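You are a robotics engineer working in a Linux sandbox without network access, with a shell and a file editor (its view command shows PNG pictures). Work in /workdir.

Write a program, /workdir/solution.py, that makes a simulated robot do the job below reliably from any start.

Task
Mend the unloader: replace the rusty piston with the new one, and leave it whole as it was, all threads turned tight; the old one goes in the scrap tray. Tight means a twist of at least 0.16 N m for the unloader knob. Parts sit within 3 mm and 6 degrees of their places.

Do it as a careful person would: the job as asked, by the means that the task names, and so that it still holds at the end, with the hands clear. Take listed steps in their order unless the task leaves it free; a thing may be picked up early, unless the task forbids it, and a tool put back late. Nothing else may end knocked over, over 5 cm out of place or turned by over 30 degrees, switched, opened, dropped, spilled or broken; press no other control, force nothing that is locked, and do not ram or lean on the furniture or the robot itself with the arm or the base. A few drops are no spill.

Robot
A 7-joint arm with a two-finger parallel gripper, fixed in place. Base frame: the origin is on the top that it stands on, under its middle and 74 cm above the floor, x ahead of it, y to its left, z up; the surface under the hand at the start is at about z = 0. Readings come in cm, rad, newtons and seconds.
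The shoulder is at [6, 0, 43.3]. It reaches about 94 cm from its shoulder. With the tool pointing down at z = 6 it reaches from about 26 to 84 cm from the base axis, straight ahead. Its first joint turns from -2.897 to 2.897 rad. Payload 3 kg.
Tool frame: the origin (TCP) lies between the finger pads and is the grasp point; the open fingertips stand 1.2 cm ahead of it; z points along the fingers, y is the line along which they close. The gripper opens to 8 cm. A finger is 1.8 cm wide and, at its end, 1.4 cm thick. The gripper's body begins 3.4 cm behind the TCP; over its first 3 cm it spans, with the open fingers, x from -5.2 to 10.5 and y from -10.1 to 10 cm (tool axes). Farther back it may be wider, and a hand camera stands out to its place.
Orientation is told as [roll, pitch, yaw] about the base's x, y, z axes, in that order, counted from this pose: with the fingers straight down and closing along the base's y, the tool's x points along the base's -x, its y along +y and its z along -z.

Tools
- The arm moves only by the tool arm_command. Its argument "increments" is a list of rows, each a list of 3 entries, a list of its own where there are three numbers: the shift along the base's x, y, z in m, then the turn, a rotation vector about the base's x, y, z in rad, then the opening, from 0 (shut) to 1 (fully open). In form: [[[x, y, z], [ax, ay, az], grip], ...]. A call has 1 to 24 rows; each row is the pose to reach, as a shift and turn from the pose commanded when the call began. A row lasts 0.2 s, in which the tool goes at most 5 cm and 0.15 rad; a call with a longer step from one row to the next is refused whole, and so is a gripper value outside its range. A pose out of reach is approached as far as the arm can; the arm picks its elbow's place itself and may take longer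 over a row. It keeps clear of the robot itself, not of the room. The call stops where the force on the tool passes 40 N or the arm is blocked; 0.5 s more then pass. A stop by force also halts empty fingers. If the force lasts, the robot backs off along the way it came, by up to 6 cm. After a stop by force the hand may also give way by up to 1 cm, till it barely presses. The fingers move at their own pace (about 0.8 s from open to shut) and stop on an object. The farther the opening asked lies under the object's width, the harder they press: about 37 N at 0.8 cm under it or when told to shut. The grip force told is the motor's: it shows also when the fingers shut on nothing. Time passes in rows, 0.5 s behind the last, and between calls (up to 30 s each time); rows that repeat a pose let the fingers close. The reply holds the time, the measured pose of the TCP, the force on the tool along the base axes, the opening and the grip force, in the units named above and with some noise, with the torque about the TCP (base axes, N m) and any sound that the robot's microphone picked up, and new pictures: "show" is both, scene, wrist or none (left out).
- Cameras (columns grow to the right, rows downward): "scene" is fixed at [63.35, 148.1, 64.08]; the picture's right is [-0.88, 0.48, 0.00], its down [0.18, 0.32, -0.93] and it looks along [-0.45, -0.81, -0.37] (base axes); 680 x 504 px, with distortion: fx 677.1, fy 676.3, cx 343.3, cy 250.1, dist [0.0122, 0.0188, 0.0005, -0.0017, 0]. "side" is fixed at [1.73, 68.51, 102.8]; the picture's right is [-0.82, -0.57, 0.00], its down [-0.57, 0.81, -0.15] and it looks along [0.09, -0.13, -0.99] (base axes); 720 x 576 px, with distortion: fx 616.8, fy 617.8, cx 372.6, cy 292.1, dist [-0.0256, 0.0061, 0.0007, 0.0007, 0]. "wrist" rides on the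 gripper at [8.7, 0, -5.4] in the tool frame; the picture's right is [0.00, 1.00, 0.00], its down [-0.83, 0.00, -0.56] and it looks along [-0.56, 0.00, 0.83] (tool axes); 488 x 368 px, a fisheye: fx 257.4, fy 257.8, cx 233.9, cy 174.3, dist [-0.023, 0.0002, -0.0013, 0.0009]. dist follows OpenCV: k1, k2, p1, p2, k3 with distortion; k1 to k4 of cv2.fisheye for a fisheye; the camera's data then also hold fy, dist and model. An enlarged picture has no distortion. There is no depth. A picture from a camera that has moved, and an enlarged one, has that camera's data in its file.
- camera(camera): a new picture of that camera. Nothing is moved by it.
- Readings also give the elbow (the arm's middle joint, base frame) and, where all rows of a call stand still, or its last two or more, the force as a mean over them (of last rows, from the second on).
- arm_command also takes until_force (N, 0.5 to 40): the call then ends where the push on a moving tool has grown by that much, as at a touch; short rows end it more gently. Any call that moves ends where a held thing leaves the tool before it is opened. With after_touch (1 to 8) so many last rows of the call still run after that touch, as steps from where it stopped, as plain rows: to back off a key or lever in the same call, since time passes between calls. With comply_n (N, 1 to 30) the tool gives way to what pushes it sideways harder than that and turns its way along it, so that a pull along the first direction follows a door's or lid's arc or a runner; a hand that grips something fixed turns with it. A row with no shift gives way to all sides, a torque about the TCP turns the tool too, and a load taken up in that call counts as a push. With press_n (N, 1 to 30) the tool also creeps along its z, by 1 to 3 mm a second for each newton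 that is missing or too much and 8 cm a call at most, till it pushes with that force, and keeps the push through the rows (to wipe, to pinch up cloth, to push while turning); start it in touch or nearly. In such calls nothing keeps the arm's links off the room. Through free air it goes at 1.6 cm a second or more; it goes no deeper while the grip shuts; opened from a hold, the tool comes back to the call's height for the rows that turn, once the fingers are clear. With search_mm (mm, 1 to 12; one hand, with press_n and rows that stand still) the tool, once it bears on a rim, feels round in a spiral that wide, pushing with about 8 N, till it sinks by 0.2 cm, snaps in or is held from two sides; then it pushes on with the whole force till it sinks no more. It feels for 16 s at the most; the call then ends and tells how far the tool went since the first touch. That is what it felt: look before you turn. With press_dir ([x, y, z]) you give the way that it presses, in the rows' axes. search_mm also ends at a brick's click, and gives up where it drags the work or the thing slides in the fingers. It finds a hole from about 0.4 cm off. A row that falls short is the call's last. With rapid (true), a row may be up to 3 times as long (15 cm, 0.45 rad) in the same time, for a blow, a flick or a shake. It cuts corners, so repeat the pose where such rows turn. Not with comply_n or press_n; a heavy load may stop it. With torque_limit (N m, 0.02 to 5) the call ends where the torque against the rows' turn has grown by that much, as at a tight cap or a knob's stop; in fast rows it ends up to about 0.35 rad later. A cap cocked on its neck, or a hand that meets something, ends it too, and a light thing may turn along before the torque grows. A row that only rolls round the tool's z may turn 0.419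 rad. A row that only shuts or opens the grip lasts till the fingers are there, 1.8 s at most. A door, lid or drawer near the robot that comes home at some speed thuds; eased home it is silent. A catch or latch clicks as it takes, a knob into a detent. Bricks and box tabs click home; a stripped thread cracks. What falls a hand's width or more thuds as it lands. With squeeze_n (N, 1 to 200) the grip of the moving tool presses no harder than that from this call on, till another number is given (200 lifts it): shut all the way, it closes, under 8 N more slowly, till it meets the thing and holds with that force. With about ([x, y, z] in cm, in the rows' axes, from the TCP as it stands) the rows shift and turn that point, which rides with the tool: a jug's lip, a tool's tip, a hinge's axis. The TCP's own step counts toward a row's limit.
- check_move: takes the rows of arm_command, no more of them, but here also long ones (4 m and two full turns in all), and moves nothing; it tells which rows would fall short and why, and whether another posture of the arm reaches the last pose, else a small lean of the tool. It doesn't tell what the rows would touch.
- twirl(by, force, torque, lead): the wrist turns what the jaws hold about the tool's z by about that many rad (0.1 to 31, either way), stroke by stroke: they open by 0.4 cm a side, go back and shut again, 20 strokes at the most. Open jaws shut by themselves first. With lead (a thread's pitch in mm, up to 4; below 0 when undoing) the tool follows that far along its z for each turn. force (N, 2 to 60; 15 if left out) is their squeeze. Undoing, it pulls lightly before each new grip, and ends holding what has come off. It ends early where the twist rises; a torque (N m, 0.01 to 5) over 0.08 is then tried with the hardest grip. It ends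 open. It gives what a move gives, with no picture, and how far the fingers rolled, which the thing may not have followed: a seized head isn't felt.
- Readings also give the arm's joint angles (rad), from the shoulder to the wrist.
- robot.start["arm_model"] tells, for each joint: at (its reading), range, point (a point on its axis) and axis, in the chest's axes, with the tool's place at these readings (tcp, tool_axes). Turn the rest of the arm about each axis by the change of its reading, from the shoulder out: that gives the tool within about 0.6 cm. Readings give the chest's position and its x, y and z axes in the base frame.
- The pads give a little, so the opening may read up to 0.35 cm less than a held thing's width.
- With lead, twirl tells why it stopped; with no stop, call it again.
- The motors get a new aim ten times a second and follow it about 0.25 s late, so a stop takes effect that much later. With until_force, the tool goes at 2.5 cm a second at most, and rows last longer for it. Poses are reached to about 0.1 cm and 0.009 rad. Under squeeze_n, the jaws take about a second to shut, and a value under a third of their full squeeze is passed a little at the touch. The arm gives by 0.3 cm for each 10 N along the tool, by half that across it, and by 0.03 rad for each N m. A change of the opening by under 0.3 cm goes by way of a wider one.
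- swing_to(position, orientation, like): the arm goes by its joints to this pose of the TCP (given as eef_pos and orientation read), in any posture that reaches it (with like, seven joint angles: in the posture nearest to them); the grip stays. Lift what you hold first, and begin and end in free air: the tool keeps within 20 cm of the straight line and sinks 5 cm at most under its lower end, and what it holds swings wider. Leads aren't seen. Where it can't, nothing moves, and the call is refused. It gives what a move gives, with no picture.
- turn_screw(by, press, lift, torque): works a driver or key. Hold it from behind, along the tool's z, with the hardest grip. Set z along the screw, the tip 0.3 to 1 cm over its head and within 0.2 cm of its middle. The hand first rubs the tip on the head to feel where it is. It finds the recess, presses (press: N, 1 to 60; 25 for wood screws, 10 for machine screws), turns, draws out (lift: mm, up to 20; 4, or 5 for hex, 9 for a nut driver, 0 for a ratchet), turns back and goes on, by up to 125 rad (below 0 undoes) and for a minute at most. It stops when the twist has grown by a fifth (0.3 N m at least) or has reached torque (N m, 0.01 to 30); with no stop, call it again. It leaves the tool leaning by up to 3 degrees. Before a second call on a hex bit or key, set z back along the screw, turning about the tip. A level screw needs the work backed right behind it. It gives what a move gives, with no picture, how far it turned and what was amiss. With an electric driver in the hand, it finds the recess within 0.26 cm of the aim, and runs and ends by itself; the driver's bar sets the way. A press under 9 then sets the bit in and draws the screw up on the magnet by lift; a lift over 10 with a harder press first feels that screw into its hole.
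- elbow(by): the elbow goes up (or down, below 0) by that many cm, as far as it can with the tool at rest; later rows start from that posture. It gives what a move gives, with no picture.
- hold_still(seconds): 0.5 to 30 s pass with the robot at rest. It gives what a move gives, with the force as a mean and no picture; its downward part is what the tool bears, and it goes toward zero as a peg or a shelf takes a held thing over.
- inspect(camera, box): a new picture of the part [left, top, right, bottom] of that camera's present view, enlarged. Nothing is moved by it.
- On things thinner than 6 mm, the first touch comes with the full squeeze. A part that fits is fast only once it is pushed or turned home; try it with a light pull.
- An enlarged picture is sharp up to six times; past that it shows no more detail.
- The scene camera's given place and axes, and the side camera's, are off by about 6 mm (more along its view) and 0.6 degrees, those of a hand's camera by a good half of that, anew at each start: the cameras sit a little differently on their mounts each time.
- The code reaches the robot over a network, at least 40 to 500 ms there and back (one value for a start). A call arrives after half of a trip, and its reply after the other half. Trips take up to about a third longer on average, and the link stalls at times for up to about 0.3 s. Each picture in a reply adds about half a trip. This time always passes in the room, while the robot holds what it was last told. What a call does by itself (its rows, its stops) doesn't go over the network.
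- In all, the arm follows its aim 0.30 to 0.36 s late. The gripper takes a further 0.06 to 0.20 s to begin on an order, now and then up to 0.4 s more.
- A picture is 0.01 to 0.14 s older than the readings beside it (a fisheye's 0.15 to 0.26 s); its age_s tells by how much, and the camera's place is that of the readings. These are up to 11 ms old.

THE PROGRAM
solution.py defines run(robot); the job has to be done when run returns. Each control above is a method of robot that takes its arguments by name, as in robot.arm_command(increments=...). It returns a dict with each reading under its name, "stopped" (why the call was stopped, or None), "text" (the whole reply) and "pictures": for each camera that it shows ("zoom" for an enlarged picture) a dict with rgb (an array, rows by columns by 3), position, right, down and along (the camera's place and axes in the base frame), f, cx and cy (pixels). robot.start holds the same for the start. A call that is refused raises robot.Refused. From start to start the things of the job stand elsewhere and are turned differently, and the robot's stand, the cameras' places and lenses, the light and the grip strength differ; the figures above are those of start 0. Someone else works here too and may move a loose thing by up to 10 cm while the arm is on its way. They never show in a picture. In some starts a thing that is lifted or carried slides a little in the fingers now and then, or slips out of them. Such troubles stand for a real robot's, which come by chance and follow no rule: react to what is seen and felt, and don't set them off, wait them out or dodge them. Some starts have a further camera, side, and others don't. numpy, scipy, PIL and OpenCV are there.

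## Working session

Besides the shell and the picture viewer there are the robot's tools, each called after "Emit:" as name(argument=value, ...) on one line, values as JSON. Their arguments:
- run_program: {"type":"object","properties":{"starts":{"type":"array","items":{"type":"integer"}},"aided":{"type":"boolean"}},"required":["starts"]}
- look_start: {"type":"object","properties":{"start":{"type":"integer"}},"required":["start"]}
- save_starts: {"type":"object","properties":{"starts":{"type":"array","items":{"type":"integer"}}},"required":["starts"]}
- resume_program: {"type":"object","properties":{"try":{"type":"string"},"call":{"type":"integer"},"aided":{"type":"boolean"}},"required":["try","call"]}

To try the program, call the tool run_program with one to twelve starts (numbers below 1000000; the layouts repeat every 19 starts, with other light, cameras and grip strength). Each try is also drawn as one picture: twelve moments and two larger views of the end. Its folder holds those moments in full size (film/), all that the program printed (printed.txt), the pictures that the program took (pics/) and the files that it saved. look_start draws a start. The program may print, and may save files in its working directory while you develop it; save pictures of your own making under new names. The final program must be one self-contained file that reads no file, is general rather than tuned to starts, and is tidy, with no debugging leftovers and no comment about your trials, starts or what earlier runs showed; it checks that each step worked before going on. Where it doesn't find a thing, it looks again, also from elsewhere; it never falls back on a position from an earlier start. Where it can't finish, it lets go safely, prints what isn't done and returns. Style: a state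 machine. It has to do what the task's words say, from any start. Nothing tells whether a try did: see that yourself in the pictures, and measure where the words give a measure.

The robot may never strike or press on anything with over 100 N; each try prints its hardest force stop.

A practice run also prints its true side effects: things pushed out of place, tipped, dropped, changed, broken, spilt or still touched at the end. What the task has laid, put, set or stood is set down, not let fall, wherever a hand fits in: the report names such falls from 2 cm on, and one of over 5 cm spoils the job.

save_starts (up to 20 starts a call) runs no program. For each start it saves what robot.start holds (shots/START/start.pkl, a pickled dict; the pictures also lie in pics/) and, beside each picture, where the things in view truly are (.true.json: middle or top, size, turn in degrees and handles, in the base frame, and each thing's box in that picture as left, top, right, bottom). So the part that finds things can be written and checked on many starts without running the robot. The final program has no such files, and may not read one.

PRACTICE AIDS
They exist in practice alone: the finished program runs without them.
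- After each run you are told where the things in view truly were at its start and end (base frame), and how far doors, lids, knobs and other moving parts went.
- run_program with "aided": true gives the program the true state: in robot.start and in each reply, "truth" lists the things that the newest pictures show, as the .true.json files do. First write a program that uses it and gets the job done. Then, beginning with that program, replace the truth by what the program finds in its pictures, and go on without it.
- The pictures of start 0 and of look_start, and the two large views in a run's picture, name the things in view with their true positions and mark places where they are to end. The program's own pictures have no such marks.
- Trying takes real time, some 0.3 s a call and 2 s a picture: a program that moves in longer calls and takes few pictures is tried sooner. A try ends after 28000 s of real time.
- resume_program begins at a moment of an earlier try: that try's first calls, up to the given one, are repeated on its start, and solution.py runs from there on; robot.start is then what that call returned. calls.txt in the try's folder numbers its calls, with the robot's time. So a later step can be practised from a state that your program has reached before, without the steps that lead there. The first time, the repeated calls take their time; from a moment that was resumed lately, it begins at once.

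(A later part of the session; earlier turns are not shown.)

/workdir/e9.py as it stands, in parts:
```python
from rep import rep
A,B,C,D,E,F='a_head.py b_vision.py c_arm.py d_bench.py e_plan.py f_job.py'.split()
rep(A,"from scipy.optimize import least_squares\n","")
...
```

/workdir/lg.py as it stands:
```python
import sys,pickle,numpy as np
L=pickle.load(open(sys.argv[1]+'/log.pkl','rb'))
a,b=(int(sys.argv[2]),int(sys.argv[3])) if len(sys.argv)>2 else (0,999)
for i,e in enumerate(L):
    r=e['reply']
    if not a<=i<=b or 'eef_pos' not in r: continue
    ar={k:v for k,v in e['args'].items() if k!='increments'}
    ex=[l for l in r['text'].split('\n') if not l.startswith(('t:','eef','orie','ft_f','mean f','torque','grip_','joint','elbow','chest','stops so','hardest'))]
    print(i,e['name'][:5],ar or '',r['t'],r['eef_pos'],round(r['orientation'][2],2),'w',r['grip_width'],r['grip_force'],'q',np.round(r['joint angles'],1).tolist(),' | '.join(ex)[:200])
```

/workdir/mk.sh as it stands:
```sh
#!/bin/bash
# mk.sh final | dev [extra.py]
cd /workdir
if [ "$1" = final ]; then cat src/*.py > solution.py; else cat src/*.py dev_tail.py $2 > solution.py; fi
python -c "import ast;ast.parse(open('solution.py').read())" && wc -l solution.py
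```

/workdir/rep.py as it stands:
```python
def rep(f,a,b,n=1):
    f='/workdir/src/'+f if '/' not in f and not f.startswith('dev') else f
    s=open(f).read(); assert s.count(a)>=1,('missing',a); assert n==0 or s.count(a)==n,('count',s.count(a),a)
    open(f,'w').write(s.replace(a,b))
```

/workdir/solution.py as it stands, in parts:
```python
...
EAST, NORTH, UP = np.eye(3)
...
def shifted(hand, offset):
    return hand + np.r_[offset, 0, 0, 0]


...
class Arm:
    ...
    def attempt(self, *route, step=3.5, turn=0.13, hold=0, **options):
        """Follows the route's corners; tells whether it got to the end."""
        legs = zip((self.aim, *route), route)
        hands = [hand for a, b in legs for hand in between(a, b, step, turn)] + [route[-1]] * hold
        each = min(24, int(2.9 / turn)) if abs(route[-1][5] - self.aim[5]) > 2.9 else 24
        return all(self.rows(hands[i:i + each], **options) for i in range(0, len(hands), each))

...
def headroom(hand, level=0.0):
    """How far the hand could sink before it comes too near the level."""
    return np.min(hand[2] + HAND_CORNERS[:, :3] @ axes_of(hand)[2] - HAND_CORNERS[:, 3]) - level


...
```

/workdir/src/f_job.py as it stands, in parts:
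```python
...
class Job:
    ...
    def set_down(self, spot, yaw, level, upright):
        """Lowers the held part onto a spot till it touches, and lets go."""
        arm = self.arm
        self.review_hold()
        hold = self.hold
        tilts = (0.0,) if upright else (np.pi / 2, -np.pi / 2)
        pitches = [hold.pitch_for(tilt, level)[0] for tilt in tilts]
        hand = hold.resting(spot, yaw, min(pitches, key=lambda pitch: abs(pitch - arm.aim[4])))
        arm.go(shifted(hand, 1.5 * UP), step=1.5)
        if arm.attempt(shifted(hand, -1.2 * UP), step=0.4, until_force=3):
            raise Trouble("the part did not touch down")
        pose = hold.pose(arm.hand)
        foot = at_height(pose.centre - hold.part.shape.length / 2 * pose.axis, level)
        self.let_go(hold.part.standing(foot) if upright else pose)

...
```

Emit:
run_program(starts=[219,217,213,214,208,209,221,222,223,224], aided=true)

```text
start 219: the program ran to its end; ended at 765 s after 476 calls; force stops 0; side effects: none; picture: runs/026_start219/film.png
truly, at the start (base frame, cm): new piston middle [38.7, -22.5, 2.5], turned 93.0 degrees; unloader knob middle [53.7, -17.0, 9.7], turned 135.0 degrees; scrap top [55.4, -31.7, 0.4], turned -61.0 degrees; trigger lock middle [60.3, 48.5, 1.0], turned 40.0 degrees
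truly, at the end (base frame, cm): new piston middle [53.7, -16.9, 7.9], turned 150.0 degrees; unloader knob middle [53.7, -17.0, 9.7], turned -151.0 degrees; rusty piston middle [55.8, -31.9, 2.9], turned 59.0 degrees; scrap top [55.5, -31.8, 0.4], turned -60.0 degrees; scrap tray middle [55.5, -31.8, 1.6], turned -60.0 degrees; unloader leaflet middle [28.8, -35.0, 13.3], turned 129.0 degrees; manifold nut middle [73.5, -34.6, 1.0], turned -25.0 degrees; manifold nut middle [68.9, -38.9, 1.0], turned 0.0 degrees; seal housing middle [77.5, -38.6, 0.6], turned -40.0 degrees; water seal middle [72.8, -42.8, 0.5], turned -40.0 degrees; pump manifold middle [69.7, -52.0, 2.6], turned 138.0 degrees; water seal middle [76.9, -46.9, 0.5], turned 3.0 degrees; seal housing middle [81.6, -42.7, 0.6], turned 3.0 degrees
TEST as before
insert: test drop
the knob took a twist of 0.61 N m

start 217: the program ran to its end; ended at 625 s after 434 calls; force stops 0; side effects: none; picture: runs/026_start217/film.png
truly, at the start (base frame, cm): new piston middle [75.2, 21.6, 2.5], turned 90.0 degrees; unloader knob middle [60.0, 11.0, 9.7], turned 180.0 degrees; scrap top [43.5, 9.0, 0.4], turned 177.0 degrees; scrap tray middle [43.5, 9.0, 1.6], turned 177.0 degrees; unloader leaflet middle [46.6, -20.8, 13.3], turned -170.0 degrees
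truly, at the end (base frame, cm): new piston middle [60.0, 11.0, 7.9], turned 90.0 degrees; unloader knob middle [60.0, 11.0, 9.7], turned -46.0 degrees; rusty piston middle [43.4, 8.9, 2.9], turned -179.0 degrees; scrap top [43.5, 9.0, 0.4], turned 177.0 degrees; scrap tray middle [43.5, 9.0, 1.6], turned 177.0 degrees; manifold nut middle [86.4, 12.5, 1.0], turned 20.0 degrees; manifold nut middle [86.2, 6.2, 1.0], turned 45.0 degrees; unloader leaflet middle [46.6, -20.8, 13.3], turned -170.0 degrees; seal housing middle [92.1, 12.5, 0.6], turned 5.0 degrees; water seal middle [91.7, 6.2, 0.5], turned 5.0 degrees; pump manifold middle [96.0, -2.5, 2.6], turned -177.0 degrees; water seal middle [97.5, 6.2, 0.5], turned 48.0 degrees; seal housing middle [97.9, 12.5, 0.6], turned 48.0 degrees
TEST spring left on the bench
TEST as before
insert: test drop
the knob took a twist of 0.55 N m

start 213: the program ran to its end; ended at 694 s after 374 calls; force stops 1, the hardest at 40 N; side effects: none; picture: runs/026_start213/film.png
truly, at the start (base frame, cm): new piston middle [39.9, 59.7, 2.5], turned -21.0 degrees; unloader knob middle [41.7, 50.2, 9.7], turned -135.0 degrees; scrap top [31.5, 37.1, 0.4], turned -138.0 degrees; unloader leaflet middle [53.9, 28.2, 13.3], turned -127.0 degrees
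truly, at the end (base frame, cm): new piston middle [41.7, 50.2, 7.9], turned -21.0 degrees; unloader knob middle [41.7, 50.2, 9.7], turned -78.0 degrees; rusty piston middle [31.6, 36.9, 2.9], turned -134.0 degrees; scrap top [31.5, 37.1, 0.4], turned -138.0 degrees; scrap tray middle [31.5, 37.1, 1.6], turned -138.0 degrees; unloader leaflet middle [53.9, 28.2, 13.3], turned -127.0 degrees; manifold nut middle [59.3, 69.9, 1.0], turned 65.0 degrees; manifold nut middle [63.7, 65.3, 1.0], turned 90.0 degrees; seal housing middle [63.4, 73.9, 0.6], turned 50.0 degrees; water seal middle [67.5, 69.2, 0.5], turned 50.0 degrees; pump manifold middle [76.7, 66.1, 2.6], turned -132.0 degrees; water seal middle [71.6, 73.3, 0.5], turned 93.0 degrees; seal housing middle [67.5, 78.1, 0.6], turned 93.0 degrees
insert: a move stopped short: stopped in row 21: the force on the tool passed its limit at 40 N (the readings are from after the stop); the commanded pose is now the measured one
the knob took a twist of 0.46 N m

start 214: the program ran to its end; ended at 599 s after 398 calls; force stops 0; side effects: none; picture: runs/026_start214/film.png
truly, at the start (base frame, cm): new piston middle [71.5, -13.8, 2.5], turned -49.0 degrees; unloader knob middle [57.3, -20.5, 9.7], turned 135.0 degrees; scrap top [44.2, -10.2, 0.4], turned 132.0 degrees; unloader leaflet middle [39.6, -49.0, 13.3], turned 131.0 degrees; scrap tray middle [44.2, -10.2, 1.6], turned 132.0 degrees
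truly, at the end (base frame, cm): new piston middle [57.3, -20.5, 7.9], turned -49.0 degrees; unloader knob middle [57.3, -20.5, 9.7], turned -92.0 degrees; rusty piston middle [44.3, -9.7, 2.9], turned 74.0 degrees; scrap top [44.2, -10.2, 0.4], turned 132.0 degrees; scrap tray middle [44.2, -10.2, 1.6], turned 132.0 degrees; manifold nut middle [77.0, -38.1, 1.0], turned -25.0 degrees; manifold nut middle [72.4, -42.4, 1.0], turned 0.0 degrees; unloader leaflet middle [39.6, -49.0, 13.3], turned 131.0 degrees; seal housing middle [81.1, -42.1, 0.6], turned -40.0 degrees; water seal middle [76.3, -46.3, 0.5], turned -40.0 degrees; pump manifold middle [73.2, -55.5, 2.6], turned 138.0 degrees; water seal middle [80.4, -50.4, 0.5], turned 3.0 degrees; seal housing middle [85.2, -46.2, 0.6], turned 3.0 degrees
TEST roll to leaflet
insert: test drop
the knob took a twist of 0.45 N m

start 208: the program ran to its end; ended at 616 s after 400 calls; force stops 0; side effects: none; picture: runs/026_start208/film.png
truly, at the start (base frame, cm): new piston middle [47.1, 35.2, 2.5], turned 135.0 degrees; unloader knob middle [48.8, 43.1, 9.7], turned -135.0 degrees; scrap top [38.5, 30.0, 0.4], turned -138.0 degrees; unloader leaflet middle [64.5, 16.4, 13.3], turned -150.0 degrees; scrap tray middle [38.5, 30.0, 1.6], turned -138.0 degrees
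truly, at the end (base frame, cm): new piston middle [48.8, 43.1, 7.9], turned 135.0 degrees; unloader knob middle [48.8, 43.1, 9.7], turned 22.0 degrees; rusty piston middle [38.3, 29.4, 2.9], turned -138.0 degrees; scrap top [38.5, 30.0, 0.4], turned -138.0 degrees; scrap tray middle [38.5, 30.0, 1.6], turned -138.0 degrees; unloader leaflet middle [64.5, 16.4, 13.3], turned -150.0 degrees; manifold nut middle [66.4, 62.8, 1.0], turned 65.0 degrees; manifold nut middle [70.7, 58.3, 1.0], turned 90.0 degrees; seal housing middle [70.4, 66.9, 0.6], turned 50.0 degrees; water seal middle [74.6, 62.1, 0.5], turned 50.0 degrees; pump manifold middle [83.8, 59.0, 2.6], turned -132.0 degrees; water seal middle [78.7, 66.2, 0.5], turned 93.0 degrees; seal housing middle [74.5, 71.0, 0.6], turned 93.0 degrees
the knob took a twist of 0.44 N m

start 209: the program ran to its end; ended at 817 s after 484 calls; force stops 0; side effects: none; picture: runs/026_start209/film.png
truly, at the start (base frame, cm): new piston middle [4.2, 58.8, 2.5], turned -85.0 degrees; unloader knob middle [13.5, 50.2, 9.7], turned -135.0 degrees; scrap top [3.2, 37.1, 0.4], turned -138.0 degrees; scrap tray middle [3.2, 37.1, 1.6], turned -138.0 degrees
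truly, at the end (base frame, cm): new piston middle [13.5, 50.2, 7.9], turned -153.0 degrees; unloader knob middle [13.5, 50.2, 9.7], turned 145.0 degrees; rusty piston middle [2.9, 37.2, 2.9], turned 156.0 degrees; scrap top [3.2, 37.1, 0.4], turned -138.0 degrees; scrap tray middle [3.2, 37.1, 1.6], turned -138.0 degrees; manifold nut middle [31.1, 69.9, 1.0], turned 65.0 degrees; manifold nut middle [35.4, 65.3, 1.0], turned 90.0 degrees; unloader leaflet middle [40.2, 25.8, 13.3], turned -135.0 degrees; seal housing middle [35.1, 73.9, 0.6], turned 50.0 degrees; water seal middle [39.3, 69.2, 0.5], turned 50.0 degrees; pump manifold middle [48.5, 66.1, 2.6], turned -132.0 degrees; water seal middle [43.4, 73.3, 0.5], turned 93.0 degrees; seal housing middle [39.2, 78.0, 0.6], turned 93.0 degrees
the new piston has slid by 0.1 cm and 0.16 rad in the fingers
TEST roll to leaflet
insert: test drop
the knob has slid by 0.3 cm and 0.18 rad in the fingers
the knob took a twist of 0.44 N m

start 221: the program ran to its end; ended at 697 s after 442 calls; force stops 0; side effects: none; picture: runs/026_start221/film.png
truly, at the start (base frame, cm): new piston middle [54.9, 5.6, 2.5], turned 65.0 degrees; unloader knob middle [40.0, 16.0, 9.7], turned 180.0 degrees; scrap top [23.5, 14.0, 0.4], turned 177.0 degrees; manifold nut middle [66.4, 17.5, 1.0], turned 20.0 degrees; manifold nut middle [66.2, 11.2, 1.0], turned 45.0 degrees; seal housing middle [72.1, 17.5, 0.6], turned 5.0 degrees; water seal middle [71.7, 11.2, 0.5], turned 5.0 degrees
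truly, at the end (base frame, cm): new piston middle [40.0, 16.0, 7.9], turned 68.0 degrees; unloader knob middle [40.0, 16.0, 9.7], turned 101.0 degrees; rusty piston middle [26.4, 14.0, 2.9], turned 22.0 degrees; scrap top [23.5, 14.0, 0.4], turned 177.0 degrees; scrap tray middle [23.5, 14.0, 1.6], turned 177.0 degrees; unloader leaflet middle [39.5, -11.5, 13.3], turned 172.0 degrees; manifold nut middle [66.4, 17.5, 1.0], turned 20.0 degrees; manifold nut middle [66.2, 11.2, 1.0], turned 45.0 degrees; seal housing middle [72.1, 17.5, 0.6], turned 5.0 degrees; water seal middle [71.7, 11.2, 0.5], turned 5.0 degrees; pump manifold middle [76.0, 2.5, 2.6], turned -177.0 degrees; water seal middle [77.5, 11.2, 0.5], turned 48.0 degrees; seal housing middle [77.9, 17.5, 0.6], turned 48.0 degrees
the spring has slid by 0.2 cm and 0.20 rad in the fingers
TEST roll to leaflet
insert: test drop
the knob took a twist of 0.59 N m

start 222: the program ran to its end; ended at 795 s after 424 calls; force stops 0; side effects: none; picture: runs/026_start222/film.png
truly, at the start (base frame, cm): new piston middle [10.7, -53.4, 2.5], turned -109.0 degrees; unloader knob middle [26.0, -50.0, 9.7], turned 90.0 degrees; scrap top [24.0, -33.5, 0.4], turned 87.0 degrees; scrap tray middle [24.0, -33.5, 1.6], turned 87.0 degrees; unloader leaflet middle [-7.1, -56.5, 13.3], turned 100.0 degrees
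truly, at the end (base frame, cm): new piston middle [26.0, -50.0, 7.9], turned -108.0 degrees; unloader knob middle [26.0, -50.0, 9.7], turned 25.0 degrees; rusty piston middle [24.1, -33.6, 2.9], turned 14.0 degrees; scrap top [24.0, -33.5, 0.4], turned 87.0 degrees; scrap tray middle [24.0, -33.5, 1.6], turned 87.0 degrees; manifold nut middle [27.5, -76.4, 1.0], turned -70.0 degrees; manifold nut middle [21.2, -76.2, 1.0], turned -45.0 degrees; unloader leaflet middle [-7.1, -56.5, 13.3], turned 100.0 degrees; seal housing middle [27.5, -82.1, 0.6], turned -85.0 degrees; water seal middle [21.2, -81.7, 0.5], turned -85.0 degrees; pump manifold middle [12.5, -86.0, 2.6], turned 93.0 degrees; water seal middle [21.2, -87.5, 0.5], turned -42.0 degrees; seal housing middle [27.5, -87.9, 0.6], turned -42.0 degrees
TEST roll to leaflet
insert: test drop
the knob took a twist of 0.44 N m

start 223: the program ran to its end; ended at 682 s after 394 calls; force stops 0; side effects: none; picture: runs/026_start223/film.png
truly, at the start (base frame, cm): new piston middle [61.9, -28.4, 2.5], turned 49.0 degrees; unloader knob middle [46.7, -24.0, 9.7], turned 135.0 degrees; scrap top [33.6, -13.8, 0.4], turned 132.0 degrees
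truly, at the end (base frame, cm): new piston middle [46.7, -24.0, 7.9], turned 49.0 degrees; unloader knob middle [46.7, -24.0, 9.7], turned 174.0 degrees; rusty piston middle [33.0, -13.7, 2.9], turned -167.0 degrees; scrap top [33.6, -13.8, 0.4], turned 132.0 degrees; unloader leaflet middle [32.2, -38.3, 13.3], turned 136.0 degrees; scrap tray middle [33.6, -13.8, 1.6], turned 132.0 degrees; manifold nut middle [66.4, -41.6, 1.0], turned -25.0 degrees; manifold nut middle [61.8, -45.9, 1.0], turned 0.0 degrees; seal housing middle [70.4, -45.7, 0.6], turned -40.0 degrees; water seal middle [65.7, -49.8, 0.5], turned -40.0 degrees; pump manifold middle [62.6, -59.0, 2.6], turned 138.0 degrees; water seal middle [69.8, -53.9, 0.5], turned 3.0 degrees; seal housing middle [74.5, -49.8, 0.6], turned 3.0 degrees
TEST roll to leaflet
insert: test drop
the knob has slid by 0.4 cm and 0.23 rad in the fingers
the knob took a twist of 0.53 N m

start 224: the program ran to its end; ended at 848 s after 523 calls; force stops 0; side effects: none; picture: runs/026_start224/film.png
truly, at the start (base frame, cm): new piston middle [47.9, -37.1, 2.5], turned -71.0 degrees; unloader knob middle [43.1, -27.6, 9.7], turned 135.0 degrees; scrap top [30.1, -17.3, 0.4], turned 132.0 degrees; scrap tray middle [30.1, -17.3, 1.6], turned 132.0 degrees; manifold nut middle [62.9, -45.2, 1.0], turned -25.0 degrees; manifold nut middle [58.3, -49.5, 1.0], turned 0.0 degrees; unloader leaflet middle [24.4, -50.6, 13.3], turned 142.0 degrees; seal housing middle [66.9, -49.2, 0.6], turned -40.0 degrees; water seal middle [62.2, -53.4, 0.5], turned -40.0 degrees
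truly, at the end (base frame, cm): new piston middle [43.1, -27.6, 7.9], turned -74.0 degrees; unloader knob middle [43.1, -27.6, 9.7], turned -110.0 degrees; rusty piston middle [29.5, -17.3, 2.9], turned 57.0 degrees; scrap top [30.1, -17.3, 0.4], turned 132.0 degrees; scrap tray middle [30.1, -17.3, 1.6], turned 132.0 degrees; unloader leaflet middle [24.4, -50.6, 13.3], turned 142.0 degrees; manifold nut middle [62.9, -45.2, 1.0], turned -25.0 degrees; manifold nut middle [58.3, -49.5, 1.0], turned 0.0 degrees; seal housing middle [66.9, -49.2, 0.6], turned -40.0 degrees; water seal middle [62.2, -53.4, 0.5], turned -40.0 degrees; pump manifold middle [59.1, -62.6, 2.6], turned 138.0 degrees; water seal middle [66.3, -57.5, 0.5], turned 3.0 degrees; seal housing middle [71.0, -53.3, 0.6], turned 3.0 degrees
TEST roll to leaflet
insert: test drop
the knob has slid by 2.3 cm and 0.01 rad in the fingers
put_on_bench: the part did not touch down
put_on_bench: the part did not touch down
put_on_bench: the part did not touch down
put_on_bench: the part did not touch down
put_on_bench: the part did not touch down
put_on_bench: the part did not touch down
put_on_bench: the part did not touch down
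put_on_bench: the part did not touch down
put_on_bench: the part did not touch down
put_on_bench: the part did not touch down
put_on_bench: the part did not touch down
put_on_bench: the part did not touch down
put_on_bench: the part did not touch down
the knob took a twist of 0.45 N m
```

```bash
cd /workdir; awk '/TEST/{n++} n>=1' runs/026_start224/trace.txt | cut -c1-210 | head -40;  echo ...; awk '/TEST/{n++} n>=1' runs/026_start224/trace.txt | cut -c1-210 | tail -42 | head -30; echo; grep -n -B8 -A10 '40 N' runs/026_start213/trace.txt | cut -c1-200
```

```text
>> TEST roll to leaflet
>> insert: test drop
[218 t326] recover knob
[221 t333] locate knob
      223 sightings ['[ 33.42 -43.48   2.  ] ax[ 0.81 -0.59  0.  ] s0.80']
      223 confirm False [ 33.42 -43.48   2.  ] ax[ 0.81 -0.59  0.  ] s0.80 | true [33.5, -43.4, 2.1] tilt 90 yaw -125.0
      230 examine True [ 33.43 -43.37   2.11] ax[ 0.82 -0.58  0.01] s0.65 | true [33.5, -43.4, 2.1] tilt 90 yaw -125.0
[231 t354] check_spring knob
      232 confirm True [ 43.12 -27.58  10.55] ax[0. 0. 1.] s0.79 | true [43.2, -27.6, 10.6] tilt 0 yaw 169.0
[233 t358] pick_up knob
[238 t374] lift knob
>> the knob has slid by 2.3 cm and 0.01 rad in the fingers
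      hold [-0.4   0.    2.75] [ 0.18 -0.98  0.09] | true (array([0.81, 0.39, 0.91]), 90)
      hold [-0.4   0.    2.75] [ 0.18 -0.98  0.09] | true (array([0.76, 0.38, 0.93]), 90)
[242 t379] put_on_bench knob
      hold [-0.4   0.    2.75] [ 0.18 -0.98  0.09] | true (array([0.8 , 0.36, 0.95]), 96)
>> put_on_bench: the part did not touch down
[247 t390] recover knob
[248 t393] put_on_bench knob
      hold [-0.4   0.    2.75] [ 0.18 -0.98  0.09] | true (array([0.79, 0.41, 0.93]), 96)
>> put_on_bench: the part did not touch down
[253 t401] recover knob
[254 t404] put_on_bench knob
      hold [-0.4   0.    2.75] [ 0.18 -0.98  0.09] | true (array([0.85, 0.42, 0.95]), 96)
>> put_on_bench: the part did not touch down
[259 t412] recover knob
[260 t415] put_on_bench knob
      hold [-0.4   0.    2.75] [ 0.18 -0.98  0.09] | true (array([0.91, 0.43, 0.97]), 96)
>> put_on_bench: the part did not touch down
[265 t423] recover knob
[266 t426] put_on_bench knob
      hold [-0.4   0.    2.75] [ 0.18 -0.98  0.09] | true (array([0.89, 0.42, 0.97]), 96)
>> put_on_bench: the part did not touch down
[271 t434] recover knob
[272 t437] put_on_bench knob
      hold [-0.4   0.    2.75] [ 0.18 -0.98  0.09] | true (array([0.87, 0.41, 0.96]), 97)
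>> put_on_bench: the part did not touch down
[277 t445] recover knob
[278 t448] put_on_bench knob
      hold [-0.4   0.    2.75] [ 0.18 -0.98  0.09] | true (array([0.84, 0.36, 1.  ]), 97)
...
>> put_on_bench: the part left the fingers
[324 t531] recover knob
[327 t538] locate knob
      329 sightings ['[42.65 -5.51  2.  ] ax[ 0.78 -0.63  0.  ] s0.75']
      329 confirm False [42.65 -5.51  2.  ] ax[ 0.78 -0.63  0.  ] s0.75 | true [42.6, -5.6, 2.1] tilt 90 yaw -128.0
      335 examine True [42.59 -5.59  2.09] ax[ 0.78 -0.62 -0.  ] s0.64 | true [42.6, -5.6, 2.1] tilt 90 yaw -128.0
[336 t551] check_spring knob
      337 confirm True [ 43.08 -27.63  10.67] ax[0. 0. 1.] s0.78 | true [43.2, -27.6, 10.6] tilt 0 yaw 169.0
[338 t555] pick_up knob
[343 t567] lift knob
      hold [0.42 0.   1.06] [-0.64  0.   -0.77] | true (array([-0.83, -0.24,  2.67]), 90)
[345 t569] put_on_bench knob
>> put_on_bench: the part left the fingers
[346 t574] recover knob
[349 t581] locate knob
      351 sightings ['[58.12 -4.23  2.  ] ax[-0.96  0.26  0.  ] s0.74']
      351 confirm False [58.12 -4.23  2.  ] ax[-0.96  0.26  0.  ] s0.74 | true [58.0, -4.3, 2.1] tilt 90 yaw -105.0
      357 examine True [57.92 -4.3   2.09] ax[-0.96  0.26  0.01] s0.66 | true [58.0, -4.3, 2.1] tilt 90 yaw -105.0
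[358 t594] check_spring knob
      359 confirm True [ 43.1  -27.57  10.54] ax[0. 0. 1.] s0.71 | true [43.2, -27.6, 10.6] tilt 0 yaw 169.0
[360 t599] pick_up knob
[366 t613] lift knob
      hold [-1.03 -0.    0.76] [ 1.   -0.   -0.09] | true (array([-1.09,  0.03,  0.81]), 90)
[368 t615] put_on_bench knob
      hold [-1.03 -0.    0.76] [ 1.   -0.   -0.09] | true (array([-1.26,  0.05,  0.82]), 17)
[375 t626] locate knob
      376 confirm True [ 51.93 -17.85   2.9 ] ax[0. 0. 1.] s0.53 | true [52.0, -17.9, 2.9] tilt 0 yaw -94.0
[377 t630] check_spring knob
      378 confirm True [ 43.08 -27.62  10.64] ax[0. 0. 1.] s0.79 | true [43.2, -27.6, 10.6] tilt 0 yaw 169.0
[379 t632] pick_up knob

62-[224 t415] locate spring
63-      224 confirm True [41.74 50.25 10.64] ax[0. 0. 1.] s0.82 | true [41.8, 50.2, 10.6] tilt 0 yaw -174.0
64->> the spring is at the unloader
65-[225 t415] locate knob
66-      226 confirm True [27.66 52.22  2.9 ] ax[0. 0. 1.] s0.55 | true [27.7, 52.2, 2.9] tilt 0 yaw 26.0
67-[227 t419] pick_up knob
68-[236 t436] lift knob
69-      hold [-0.    0.    1.41] [ 0.  0. -1.] | true (array([0.05, 0.06, 1.45]), 0)
70:>> insert: a move stopped short: stopped in row 21: the force on the tool passed its limit at 40 N (the readings are from after the stop); the commanded pose is now the measured one
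71-[239 t444] recover knob
72-[240 t448] insert knob
73-      hold [-0.    0.    1.41] [ 0.  0. -1.] | true (array([0.1 , 0.  , 1.39]), 1)
74-[248 t466] locate knob
75-      248 confirm True [41.71 50.23 10.26] ax[0. 0. 1.] s0.61 | true [41.7, 50.2, 10.3] tilt 0 yaw -61.0
76->> the knob is at the unloader
77-[249 t466] tighten
78->> the knob took a twist of 0.46 N m
79-[373 t691] check_knob
80-[374 t691] finish
```

```bash
cd /workdir && for s in 219 217 214 209 221 222 223; do echo == $s; awk '/TEST/{n++} n>=1' runs/026_start$s/trace.txt | grep -E 'hold|pick_up|put_on|check_spring|False|examine|>>|locate spring' | cut -c1-170 | head -24; done; cat t23.py
```

```text
== 219
>> TEST as before
>> insert: test drop
      230 confirm False [ 47.51 -23.31   2.9 ] ax[ 0.  0. -1.] s0.71 | true [47.5, -23.2, 2.9] tilt 180 yaw 137.0
      236 examine True [ 47.45 -23.24   2.98] ax[-0. -0. -1.] s0.62 | true [47.5, -23.2, 2.9] tilt 180 yaw 137.0
[237 t368] check_spring knob
[239 t372] pick_up knob
      hold [ 0.69 -0.    1.21] [0.48 0.   0.88] | true (array([ 0.62, -0.03,  1.31]), 179)
[249 t390] put_on_bench knob
>> put_on_bench: the part left the fingers
[258 t412] check_spring knob
[260 t416] pick_up knob
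      hold [ 0.09 -0.    1.37] [-0.01 -0.   -1.  ] | true (array([ 0.03, -0.03,  1.33]), 0)
>> insert: the part left the fingers
      277 confirm False [72.38 -5.54  2.  ] ax[-0.87 -0.49  0.  ] s0.78 | true [72.3, -5.7, 2.1] tilt 90 yaw -61.0
      283 examine True [72.34 -5.72  2.09] ax[-0.87 -0.49  0.01] s0.64 | true [72.3, -5.7, 2.1] tilt 90 yaw -61.0
[284 t457] check_spring knob
[292 t471] pick_up knob
      hold [-0.79 -0.    0.83] [ 0.84  0.   -0.54] | true (array([-0.76, -0.04,  0.95]), 90)
[299 t484] put_on_bench knob
      hold [-0.79 -0.    0.83] [ 0.84  0.   -0.54] | true (array([-0.79, -0.05,  0.95]), 1)
[308 t500] check_spring knob
[310 t503] pick_up knob
      hold [-0.04  0.    1.43] [-0.01 -0.   -1.  ] | true (array([-0.02,  0.02,  1.42]), 0)
>> insert: the part left the fingers
== 217
>> TEST spring left on the bench
[213 t300] pick_up knob
      hold [-0.03  0.    1.36] [-0. -0. -1.] | true (array([-0.06,  0.01,  1.37]), 0)
>> TEST as before
>> insert: test drop
      234 confirm False [49.63 19.69  2.  ] ax[-0.94  0.34  0.  ] s0.76 | true [49.7, 19.7, 2.1] tilt 90 yaw -110.0
      240 examine True [49.73 19.63  2.1 ] ax[-0.94  0.33  0.  ] s0.69 | true [49.7, 19.7, 2.1] tilt 90 yaw -110.0
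[241 t344] check_spring knob
      248 confirm False None | true [72.1, 1.0, 1.4] tilt 0 yaw 171.0
[249 t354] locate spring
      255 confirm False None | true [72.1, 1.0, 1.4] tilt 0 yaw 171.0
[261 t370] pick_up spring
      hold [-0.02  0.    0.53] [ 0. -0. -1.] | true (array([-0.01, -0.04,  0.54]), 0)
      hold [-0.02  0.    0.53] [ 0. -0. -1.] | true (array([ 0.07, -0.04,  0.57]), 0)
[276 t392] locate spring
>> the spring is at the unloader
      276 confirm False [49.73 19.63  2.1 ] ax[-0.94  0.33  0.  ] s0.69 | true [49.7, 19.7, 2.1] tilt 90 yaw -110.0
      279 confirm False [49.88 19.74  2.  ] ax[-0.94  0.33  0.  ] s0.77 | true [49.7, 19.7, 2.1] tilt 90 yaw -110.0
      285 examine True [49.79 19.65  2.05] ax[-0.94  0.33 -0.03] s0.66 | true [49.7, 19.7, 2.1] tilt 90 yaw -110.0
[286 t405] pick_up knob
      hold [ 0.54 -0.    1.12] [-0.87 -0.   -0.5 ] | true (array([ 0.42, -0.02,  1.14]), 90)
[294 t420] put_on_bench knob
      hold [ 0.54 -0.    1.12] [-0.87 -0.   -0.5 ] | true (array([ 0.49, -0.01,  1.13]), 15)
[303 t434] check_spring knob
== 214
>> TEST roll to leaflet
>> insert: test drop
      240 confirm False [ 52.03 -28.78   2.  ] ax[ 0.58 -0.82  0.  ] s0.79 | true [52.0, -28.8, 2.1] tilt 90 yaw -145.0
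      246 examine True [ 51.94 -28.75   2.08] ax[ 0.58 -0.82  0.01] s0.67 | true [52.0, -28.8, 2.1] tilt 90 yaw -145.0
[247 t366] check_spring knob
[249 t370] pick_up knob
      hold [0.44 0.   1.  ] [-0.63  0.   -0.77] | true (array([ 0.44, -0.03,  0.99]), 90)
[259 t386] put_on_bench knob
      hold [0.44 0.   1.  ] [-0.63  0.   -0.77] | true (array([0.36, 0.08, 1.  ]), 1)
[269 t405] check_spring knob
[271 t408] pick_up knob
      hold [-0.    0.    1.37] [-0.  0. -1.] | true (array([ 0.06, -0.03,  1.37]), 0)
      hold [-0.    0.    1.37] [-0.  0. -1.] | true (array([0.07, 0.01, 1.36]), 0)
>> the knob is at the unloader
>> the knob took a twist of 0.45 N m
>> done: the new piston is in, the knob is tight and the rusty piston is in the tray
== 209
>> TEST roll to leaflet
>> insert: test drop
      302 confirm False [24.41 44.62  2.  ] ax[0.9  0.44 0.  ] s0.79 | true [24.4, 44.5, 2.1] tilt 90 yaw 116.0
      308 examine True [24.39 44.52  2.11] ax[ 0.9   0.43 -0.  ] s0.70 | true [24.4, 44.5, 2.1] tilt 90 yaw 116.0
[309 t524] check_spring knob
[317 t538] pick_up knob
>> the knob has slid by 0.3 cm and 0.18 rad in the fingers
      hold [-0.94  0.    0.58] [ 0.93 -0.   -0.37] | true (array([-0.7 ,  0.05,  0.87]), 90)
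      hold [-0.94  0.    0.58] [ 0.93 -0.   -0.37] | true (array([-0.72,  0.06,  0.81]), 90)
[328 t560] put_on_bench knob
      hold [-0.94  0.    0.58] [ 0.93 -0.   -0.37] | true (array([-0.86, -0.04,  1.1 ]), 9)
[337 t578] check_spring knob
[339 t581] pick_up knob
      hold [-0.02 -0.    1.42] [ 0.  0. -1.] | true (array([0.02, 0.04, 1.46]), 0)
      hold [-0.02 -0.    1.42] [ 0.  0. -1.] | true (array([0.02, 0.02, 1.42]), 0)
>> the knob is at the unloader
>> the knob took a twist of 0.44 N m
>> done: the new piston is in, the knob is tight and the rusty piston is in the tray
== 221
>> TEST roll to leaflet
>> insert: test drop
      257 confirm False [53.4  6.7  2.9] ax[ 0.  0. -1.] s0.71 | true [53.5, 6.7, 2.9] tilt 180 yaw -114.0
      264 examine True [53.44  6.76  2.9 ] ax[-0.  0. -1.] s0.67 | true [53.5, 6.7, 2.9] tilt 180 yaw -114.0
[265 t416] check_spring knob
[267 t420] pick_up knob
      hold [-0.91  0.    0.95] [-0.68  0.    0.73] | true (array([-0.97, -0.03,  0.9 ]), 180)
[274 t432] put_on_bench knob
      hold [-0.91  0.    0.95] [-0.68  0.    0.73] | true (array([-0.93, -0.03,  0.83]), 103)
      281 confirm False [51.99 24.12  2.51] ax[-0.73  0.64 -0.23] s0.00 | true [52.1, 24.2, 2.1] tilt 90 yaw 47.0
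      284 confirm False [52.08 24.13  2.  ] ax[-0.73  0.68  0.  ] s0.82 | true [52.1, 24.2, 2.1] tilt 90 yaw 47.0
      290 examine True [52.06 24.2   2.07] ax[-0.74  0.68 -0.  ] s0.66 | true [52.1, 24.2, 2.1] tilt 90 yaw 47.0
[291 t463] check_spring knob
[293 t466] pick_up knob
      hold [0.38 0.   1.11] [-0.64 -0.   -0.77] | true (array([ 0.36, -0.03,  1.16]), 90)
[301 t481] put_on_bench knob
      hold [0.38 0.   1.11] [-0.64 -0.   -0.77] | true (array([0.39, 0.03, 1.14]), 0)
[310 t498] check_spring knob
[312 t500] pick_up knob
      hold [-0.02 -0.    1.48] [ 0.  0. -1.] | true (array([0.07, 0.03, 1.45]), 0)
      hold [-0.02 -0.    1.48] [ 0.  0. -1.] | true (array([ 0.04, -0.03,  1.45]), 0)
>> the knob is at the unloader
>> the knob took a twist of 0.59 N m
>> done: the new piston is in, the knob is tight and the rusty piston is in the tray
== 222
>> TEST roll to leaflet
>> insert: test drop
      226 confirm False [ 14.89 -58.86   2.9 ] ax[ 0.  0. -1.] s0.67 | true [14.9, -58.9, 2.9] tilt 180 yaw -91.0
      233 examine True [ 14.83 -58.88   2.96] ax[-0.01  0.01 -1.  ] s0.59 | true [14.9, -58.9, 2.9] tilt 180 yaw -91.0
[234 t437] check_spring knob
[236 t442] pick_up knob
      hold [ 0.73 -0.    1.29] [0.48 0.   0.88] | true (array([ 0.72, -0.01,  1.31]), 180)
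[243 t456] put_on_bench knob
      hold [ 0.73 -0.    1.29] [0.48 0.   0.88] | true (array([0.74, 0.04, 1.37]), 99)
      249 confirm False [ 37.9  -44.02   2.48] ax[-0.53 -0.83 -0.16] s0.00 | true [37.8, -44.0, 2.1] tilt 90 yaw -32.0
      252 confirm False [ 37.72 -43.98   2.  ] ax[-0.53 -0.85  0.  ] s0.81 | true [37.8, -44.0, 2.1] tilt 90 yaw -32.0
      258 examine True [ 37.76 -44.02   2.06] ax[-0.53 -0.85 -0.03] s0.63 | true [37.8, -44.0, 2.1] tilt 90 yaw -32.0
[259 t492] check_spring knob
[261 t496] pick_up knob
      hold [-0.85 -0.    0.77] [ 0.9  -0.   -0.43] | true (array([-0.84, -0.06,  0.83]), 90)
[268 t512] put_on_bench knob
      hold [-0.85 -0.    0.77] [ 0.9  -0.   -0.43] | true (array([-0.88,  0.03,  0.82]), 2)
[277 t530] check_spring knob
[279 t534] pick_up knob
      hold [-0.01 -0.    1.42] [-0.  0. -1.] | true (array([-0.04,  0.02,  1.37]), 0)
      hold [-0.01 -0.    1.42] [-0.  0. -1.] | true (array([-0.08,  0.03,  1.47]), 0)
>> the knob is at the unloader
>> the knob took a twist of 0.44 N m
>> done: the new piston is in, the knob is tight and the rusty piston is in the tray
== 223
>> TEST roll to leaflet
>> insert: test drop
      235 confirm False [ 65.82 -20.91   2.  ] ax[ 0.29 -0.96  0.  ] s0.82 | true [65.8, -20.9, 2.1] tilt 90 yaw -163.0
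      241 examine True [ 65.8  -20.93   2.07] ax[ 0.29 -0.96  0.  ] s0.70 | true [65.8, -20.9, 2.1] tilt 90 yaw -163.0
[242 t416] check_spring knob
[244 t420] pick_up knob
>> the knob has slid by 0.4 cm and 0.23 rad in the fingers
      hold [-1.    0.    0.45] [ 0.95  0.   -0.32] | true (array([-0.81, -0.04,  0.85]), 90)
      hold [-1.    0.    0.45] [ 0.95  0.   -0.32] | true (array([-0.72, -0.01,  0.92]), 90)
[254 t441] put_on_bench knob
      hold [-1.    0.    0.45] [ 0.95  0.   -0.32] | true (array([-0.78, -0.03,  0.91]), 9)
[263 t458] check_spring knob
[265 t462] pick_up knob
      hold [ 0.03 -0.    1.44] [ 0. -0. -1.] | true (array([ 0.04, -0.04,  1.4 ]), 0)
      hold [ 0.03 -0.    1.44] [ 0. -0. -1.] | true (array([0.08, 0.01, 1.47]), 0)
>> the knob is at the unloader
>> the knob took a twist of 0.53 N m
>> done: the new piston is in, the knob is tight and the rusty piston is in the tray
from dv import *
L=load(sys.argv[1]); idx=[int(a) for a in sys.argv[2:]]
es=[e for e in L if e['i'] in idx and e['reply']['pictures']]
mont([pic(e)['rgb'][...,::-1].copy() for e in es],'v/m.png',4,400,[str(e['i'])+e['tag'] for e in es])
for e in es: print(e['i'],e['state']['eef_pos'],e['state']['orientation'],{k:(v['centre'],v['tilt']) for k,v in e['truth'].items() if 'spring' in k or 'new' in k})
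```

```bash
cd /workdir && python t23.py runs/026_start224 230 239 241 244 340 344 >/dev/null; python lg.py runs/026_start224 233 246 | cut -c1-200;  python lg.py runs/026_start224 338 346 | cut -c1-200; python lg.py runs/026_start213 235 240 | cut -c1-330
```

```text
233 arm_c  365.2 [43.04, -27.55, 16.57] 1.18 w 7.25 0.1 q [-0.7, 0.3, 0.1, 2.5, -0.1, 0.3, -1.8] 
234 arm_c  368.1 [34.23, -42.26, 7.83] 1.16 w 7.25 0.0 q [-0.2, 0.8, -0.7, 2.3, -1.0, 0.0, -0.9] 
235 arm_c {'until_force': 6} 371.1 [34.15, -42.34, 2.4] 1.16 w 7.25 0.0 q [-0.2, 1.0, -0.7, 2.2, -1.0, -0.1, -0.8] 
236 arm_c  372.4 [34.16, -42.35, 2.41] 1.16 w 7.25 0.2 q [-0.2, 1.0, -0.7, 2.2, -1.0, -0.1, -0.8] 
237 arm_c {'squeeze_n': 200} 374.4 [34.17, -42.34, 2.41] 1.16 w 5.57 41.0 q [-0.2, 1.0, -0.7, 2.2, -1.0, -0.1, -0.8] 
238 arm_c {'until_force': 8} 376.6 [34.23, -42.19, 4.35] 1.16 w 5.57 41.3 q [-0.2, 1.0, -0.7, 2.2, -1.0, -0.1, -0.8] 
240 arm_c {'until_force': 8} 378.7 [34.21, -42.31, 6.39] 1.16 w 5.57 40.7 q [-0.2, 0.9, -0.7, 2.3, -1.0, -0.0, -0.8] 
242 arm_c  386.0 [50.94, -17.81, 12.35] 1.33 w 5.58 39.9 q [-0.4, 0.5, 0.0, 2.4, 0.0, 0.3, -1.7] 
245 arm_c  387.9 [50.95, -17.97, 6.6] 1.33 w 5.58 40.5 q [-0.4, 0.6, 0.0, 2.3, -0.0, 0.2, -1.7] 
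246 arm_c {'until_force': 3} 390.0 [51.04, -17.94, 3.84] 1.33 w 5.58 40.8 q [-0.4, 0.7, 0.0, 2.3, -0.0, 0.1, -1.7] 
338 arm_c  557.2 [43.12, -27.63, 16.45] -0.12 w 6.19 0.1 q [-0.3, 0.3, -0.3, 2.5, 0.3, 0.3, -0.7] 
339 arm_c  561.0 [43.4, -6.29, 7.89] -0.67 w 6.19 0.0 q [-0.0, 0.7, -0.3, 2.1, 0.5, 1.2, -0.0] 
340 arm_c {'until_force': 6} 563.9 [43.43, -6.27, 2.47] -0.67 w 6.19 0.0 q [-0.0, 0.9, -0.2, 2.0, 0.5, 1.2, -0.0] 
341 arm_c  565.2 [43.43, -6.27, 2.45] -0.67 w 6.19 0.0 q [-0.0, 0.9, -0.2, 2.0, 0.5, 1.2, -0.0] 
342 arm_c {'squeeze_n': 200} 566.6 [43.43, -6.27, 2.45] -0.67 w 3.99 41.3 q [-0.0, 0.9, -0.2, 2.0, 0.5, 1.2, -0.0] 
343 arm_c {'until_force': 8} 568.8 [43.54, -6.27, 4.44] -0.67 w 3.49 40.9 q [-0.0, 0.8, -0.3, 2.0, 0.5, 1.2, -0.0] 
345 arm_c  573.9 [49.88, -14.82, 11.31] 1.04 w 0.03 30.4 q [-0.3, 0.5, -0.0, 2.5, -0.1, 0.2, -1.3] stopped in row 21: the held thing left the tool; the commanded pose is now the measured one
346 hold_ {'seconds': 2.0} 576.5 [49.88, -14.69, 11.32] 1.04 w 0.03 30.5 q [-0.3, 0.5, -0.0, 2.5, -0.1, 0.2, -1.3] 
235 arm_c {'squeeze_n': 200} 436.3 [27.69, 52.26, 4.31] 2.48 w 4.05 28.2 q [1.0, 0.8, 0.1, 2.0, -0.4, 0.3, -1.0] 
236 arm_c {'until_force': 8} 438.6 [27.69, 52.28, 6.35] 2.48 w 4.05 28.0 q [1.0, 0.8, 0.2, 2.0, -0.4, 0.4, -1.1] 
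238 arm_c  444.5 [39.25, 39.24, 9.43] 0.96 w 4.05 28.1 q [1.0, 1.2, -0.2, 1.2, 0.1, 1.9, -0.1] stopped in row 21: the force on the tool passed its limit at 40 N (the readings are from after the stop); the commanded pose is now the measured one
239 arm_c {'until_force': 15} 447.9 [39.23, 39.19, 14.95] 0.95 w 4.05 28.3 q [1.0, 1.1, -0.2, 1.2, 0.1, 1.9, -0.1] 
240 arm_c  451.6 [41.67, 50.2, 18.59] 0.95 w 4.05 28.0 q [1.1, 0.6, -0.1, 1.9, 0.1, 0.7, -0.1] 
```

View /workdir/v/m.png

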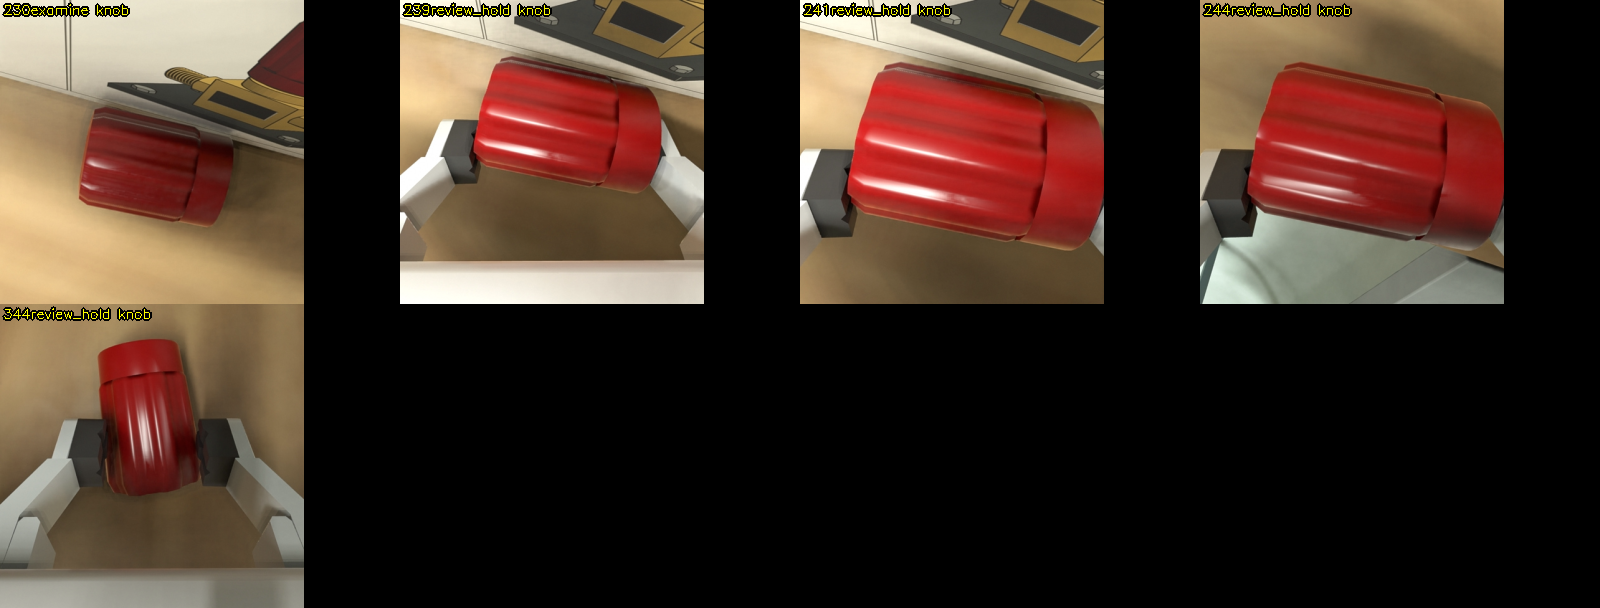

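```bash
cd /workdir && python - <<'E'
from rep import rep
rep('f_job.py',"""        if arm.attempt(shifted(hand, -1.2 * UP), step=0.4, until_force=3):
""","""        lowest = shifted(hand, -max(headroom(hand, level), 1.2) * UP)
        if arm.attempt(lowest, step=0.4, until_force=3):
""")
E
./mk.sh final; awk 'length>100{print FILENAME": "FNR": "length": "$0}' src/*.py; grep -n -i -E 'truth|pickle|open\(.[a-z]|TEST|start [0-9]' solution.py
```

```text
1708 solution.py
557:    def open(self, width):
1265:        arm.open(opening)
1417:            arm.open(min(8.0, max(4.0, arm.width + 1.5)))
1434:            arm.open(arm.width + 2)
1520:        arm.open(hold.opening())
```

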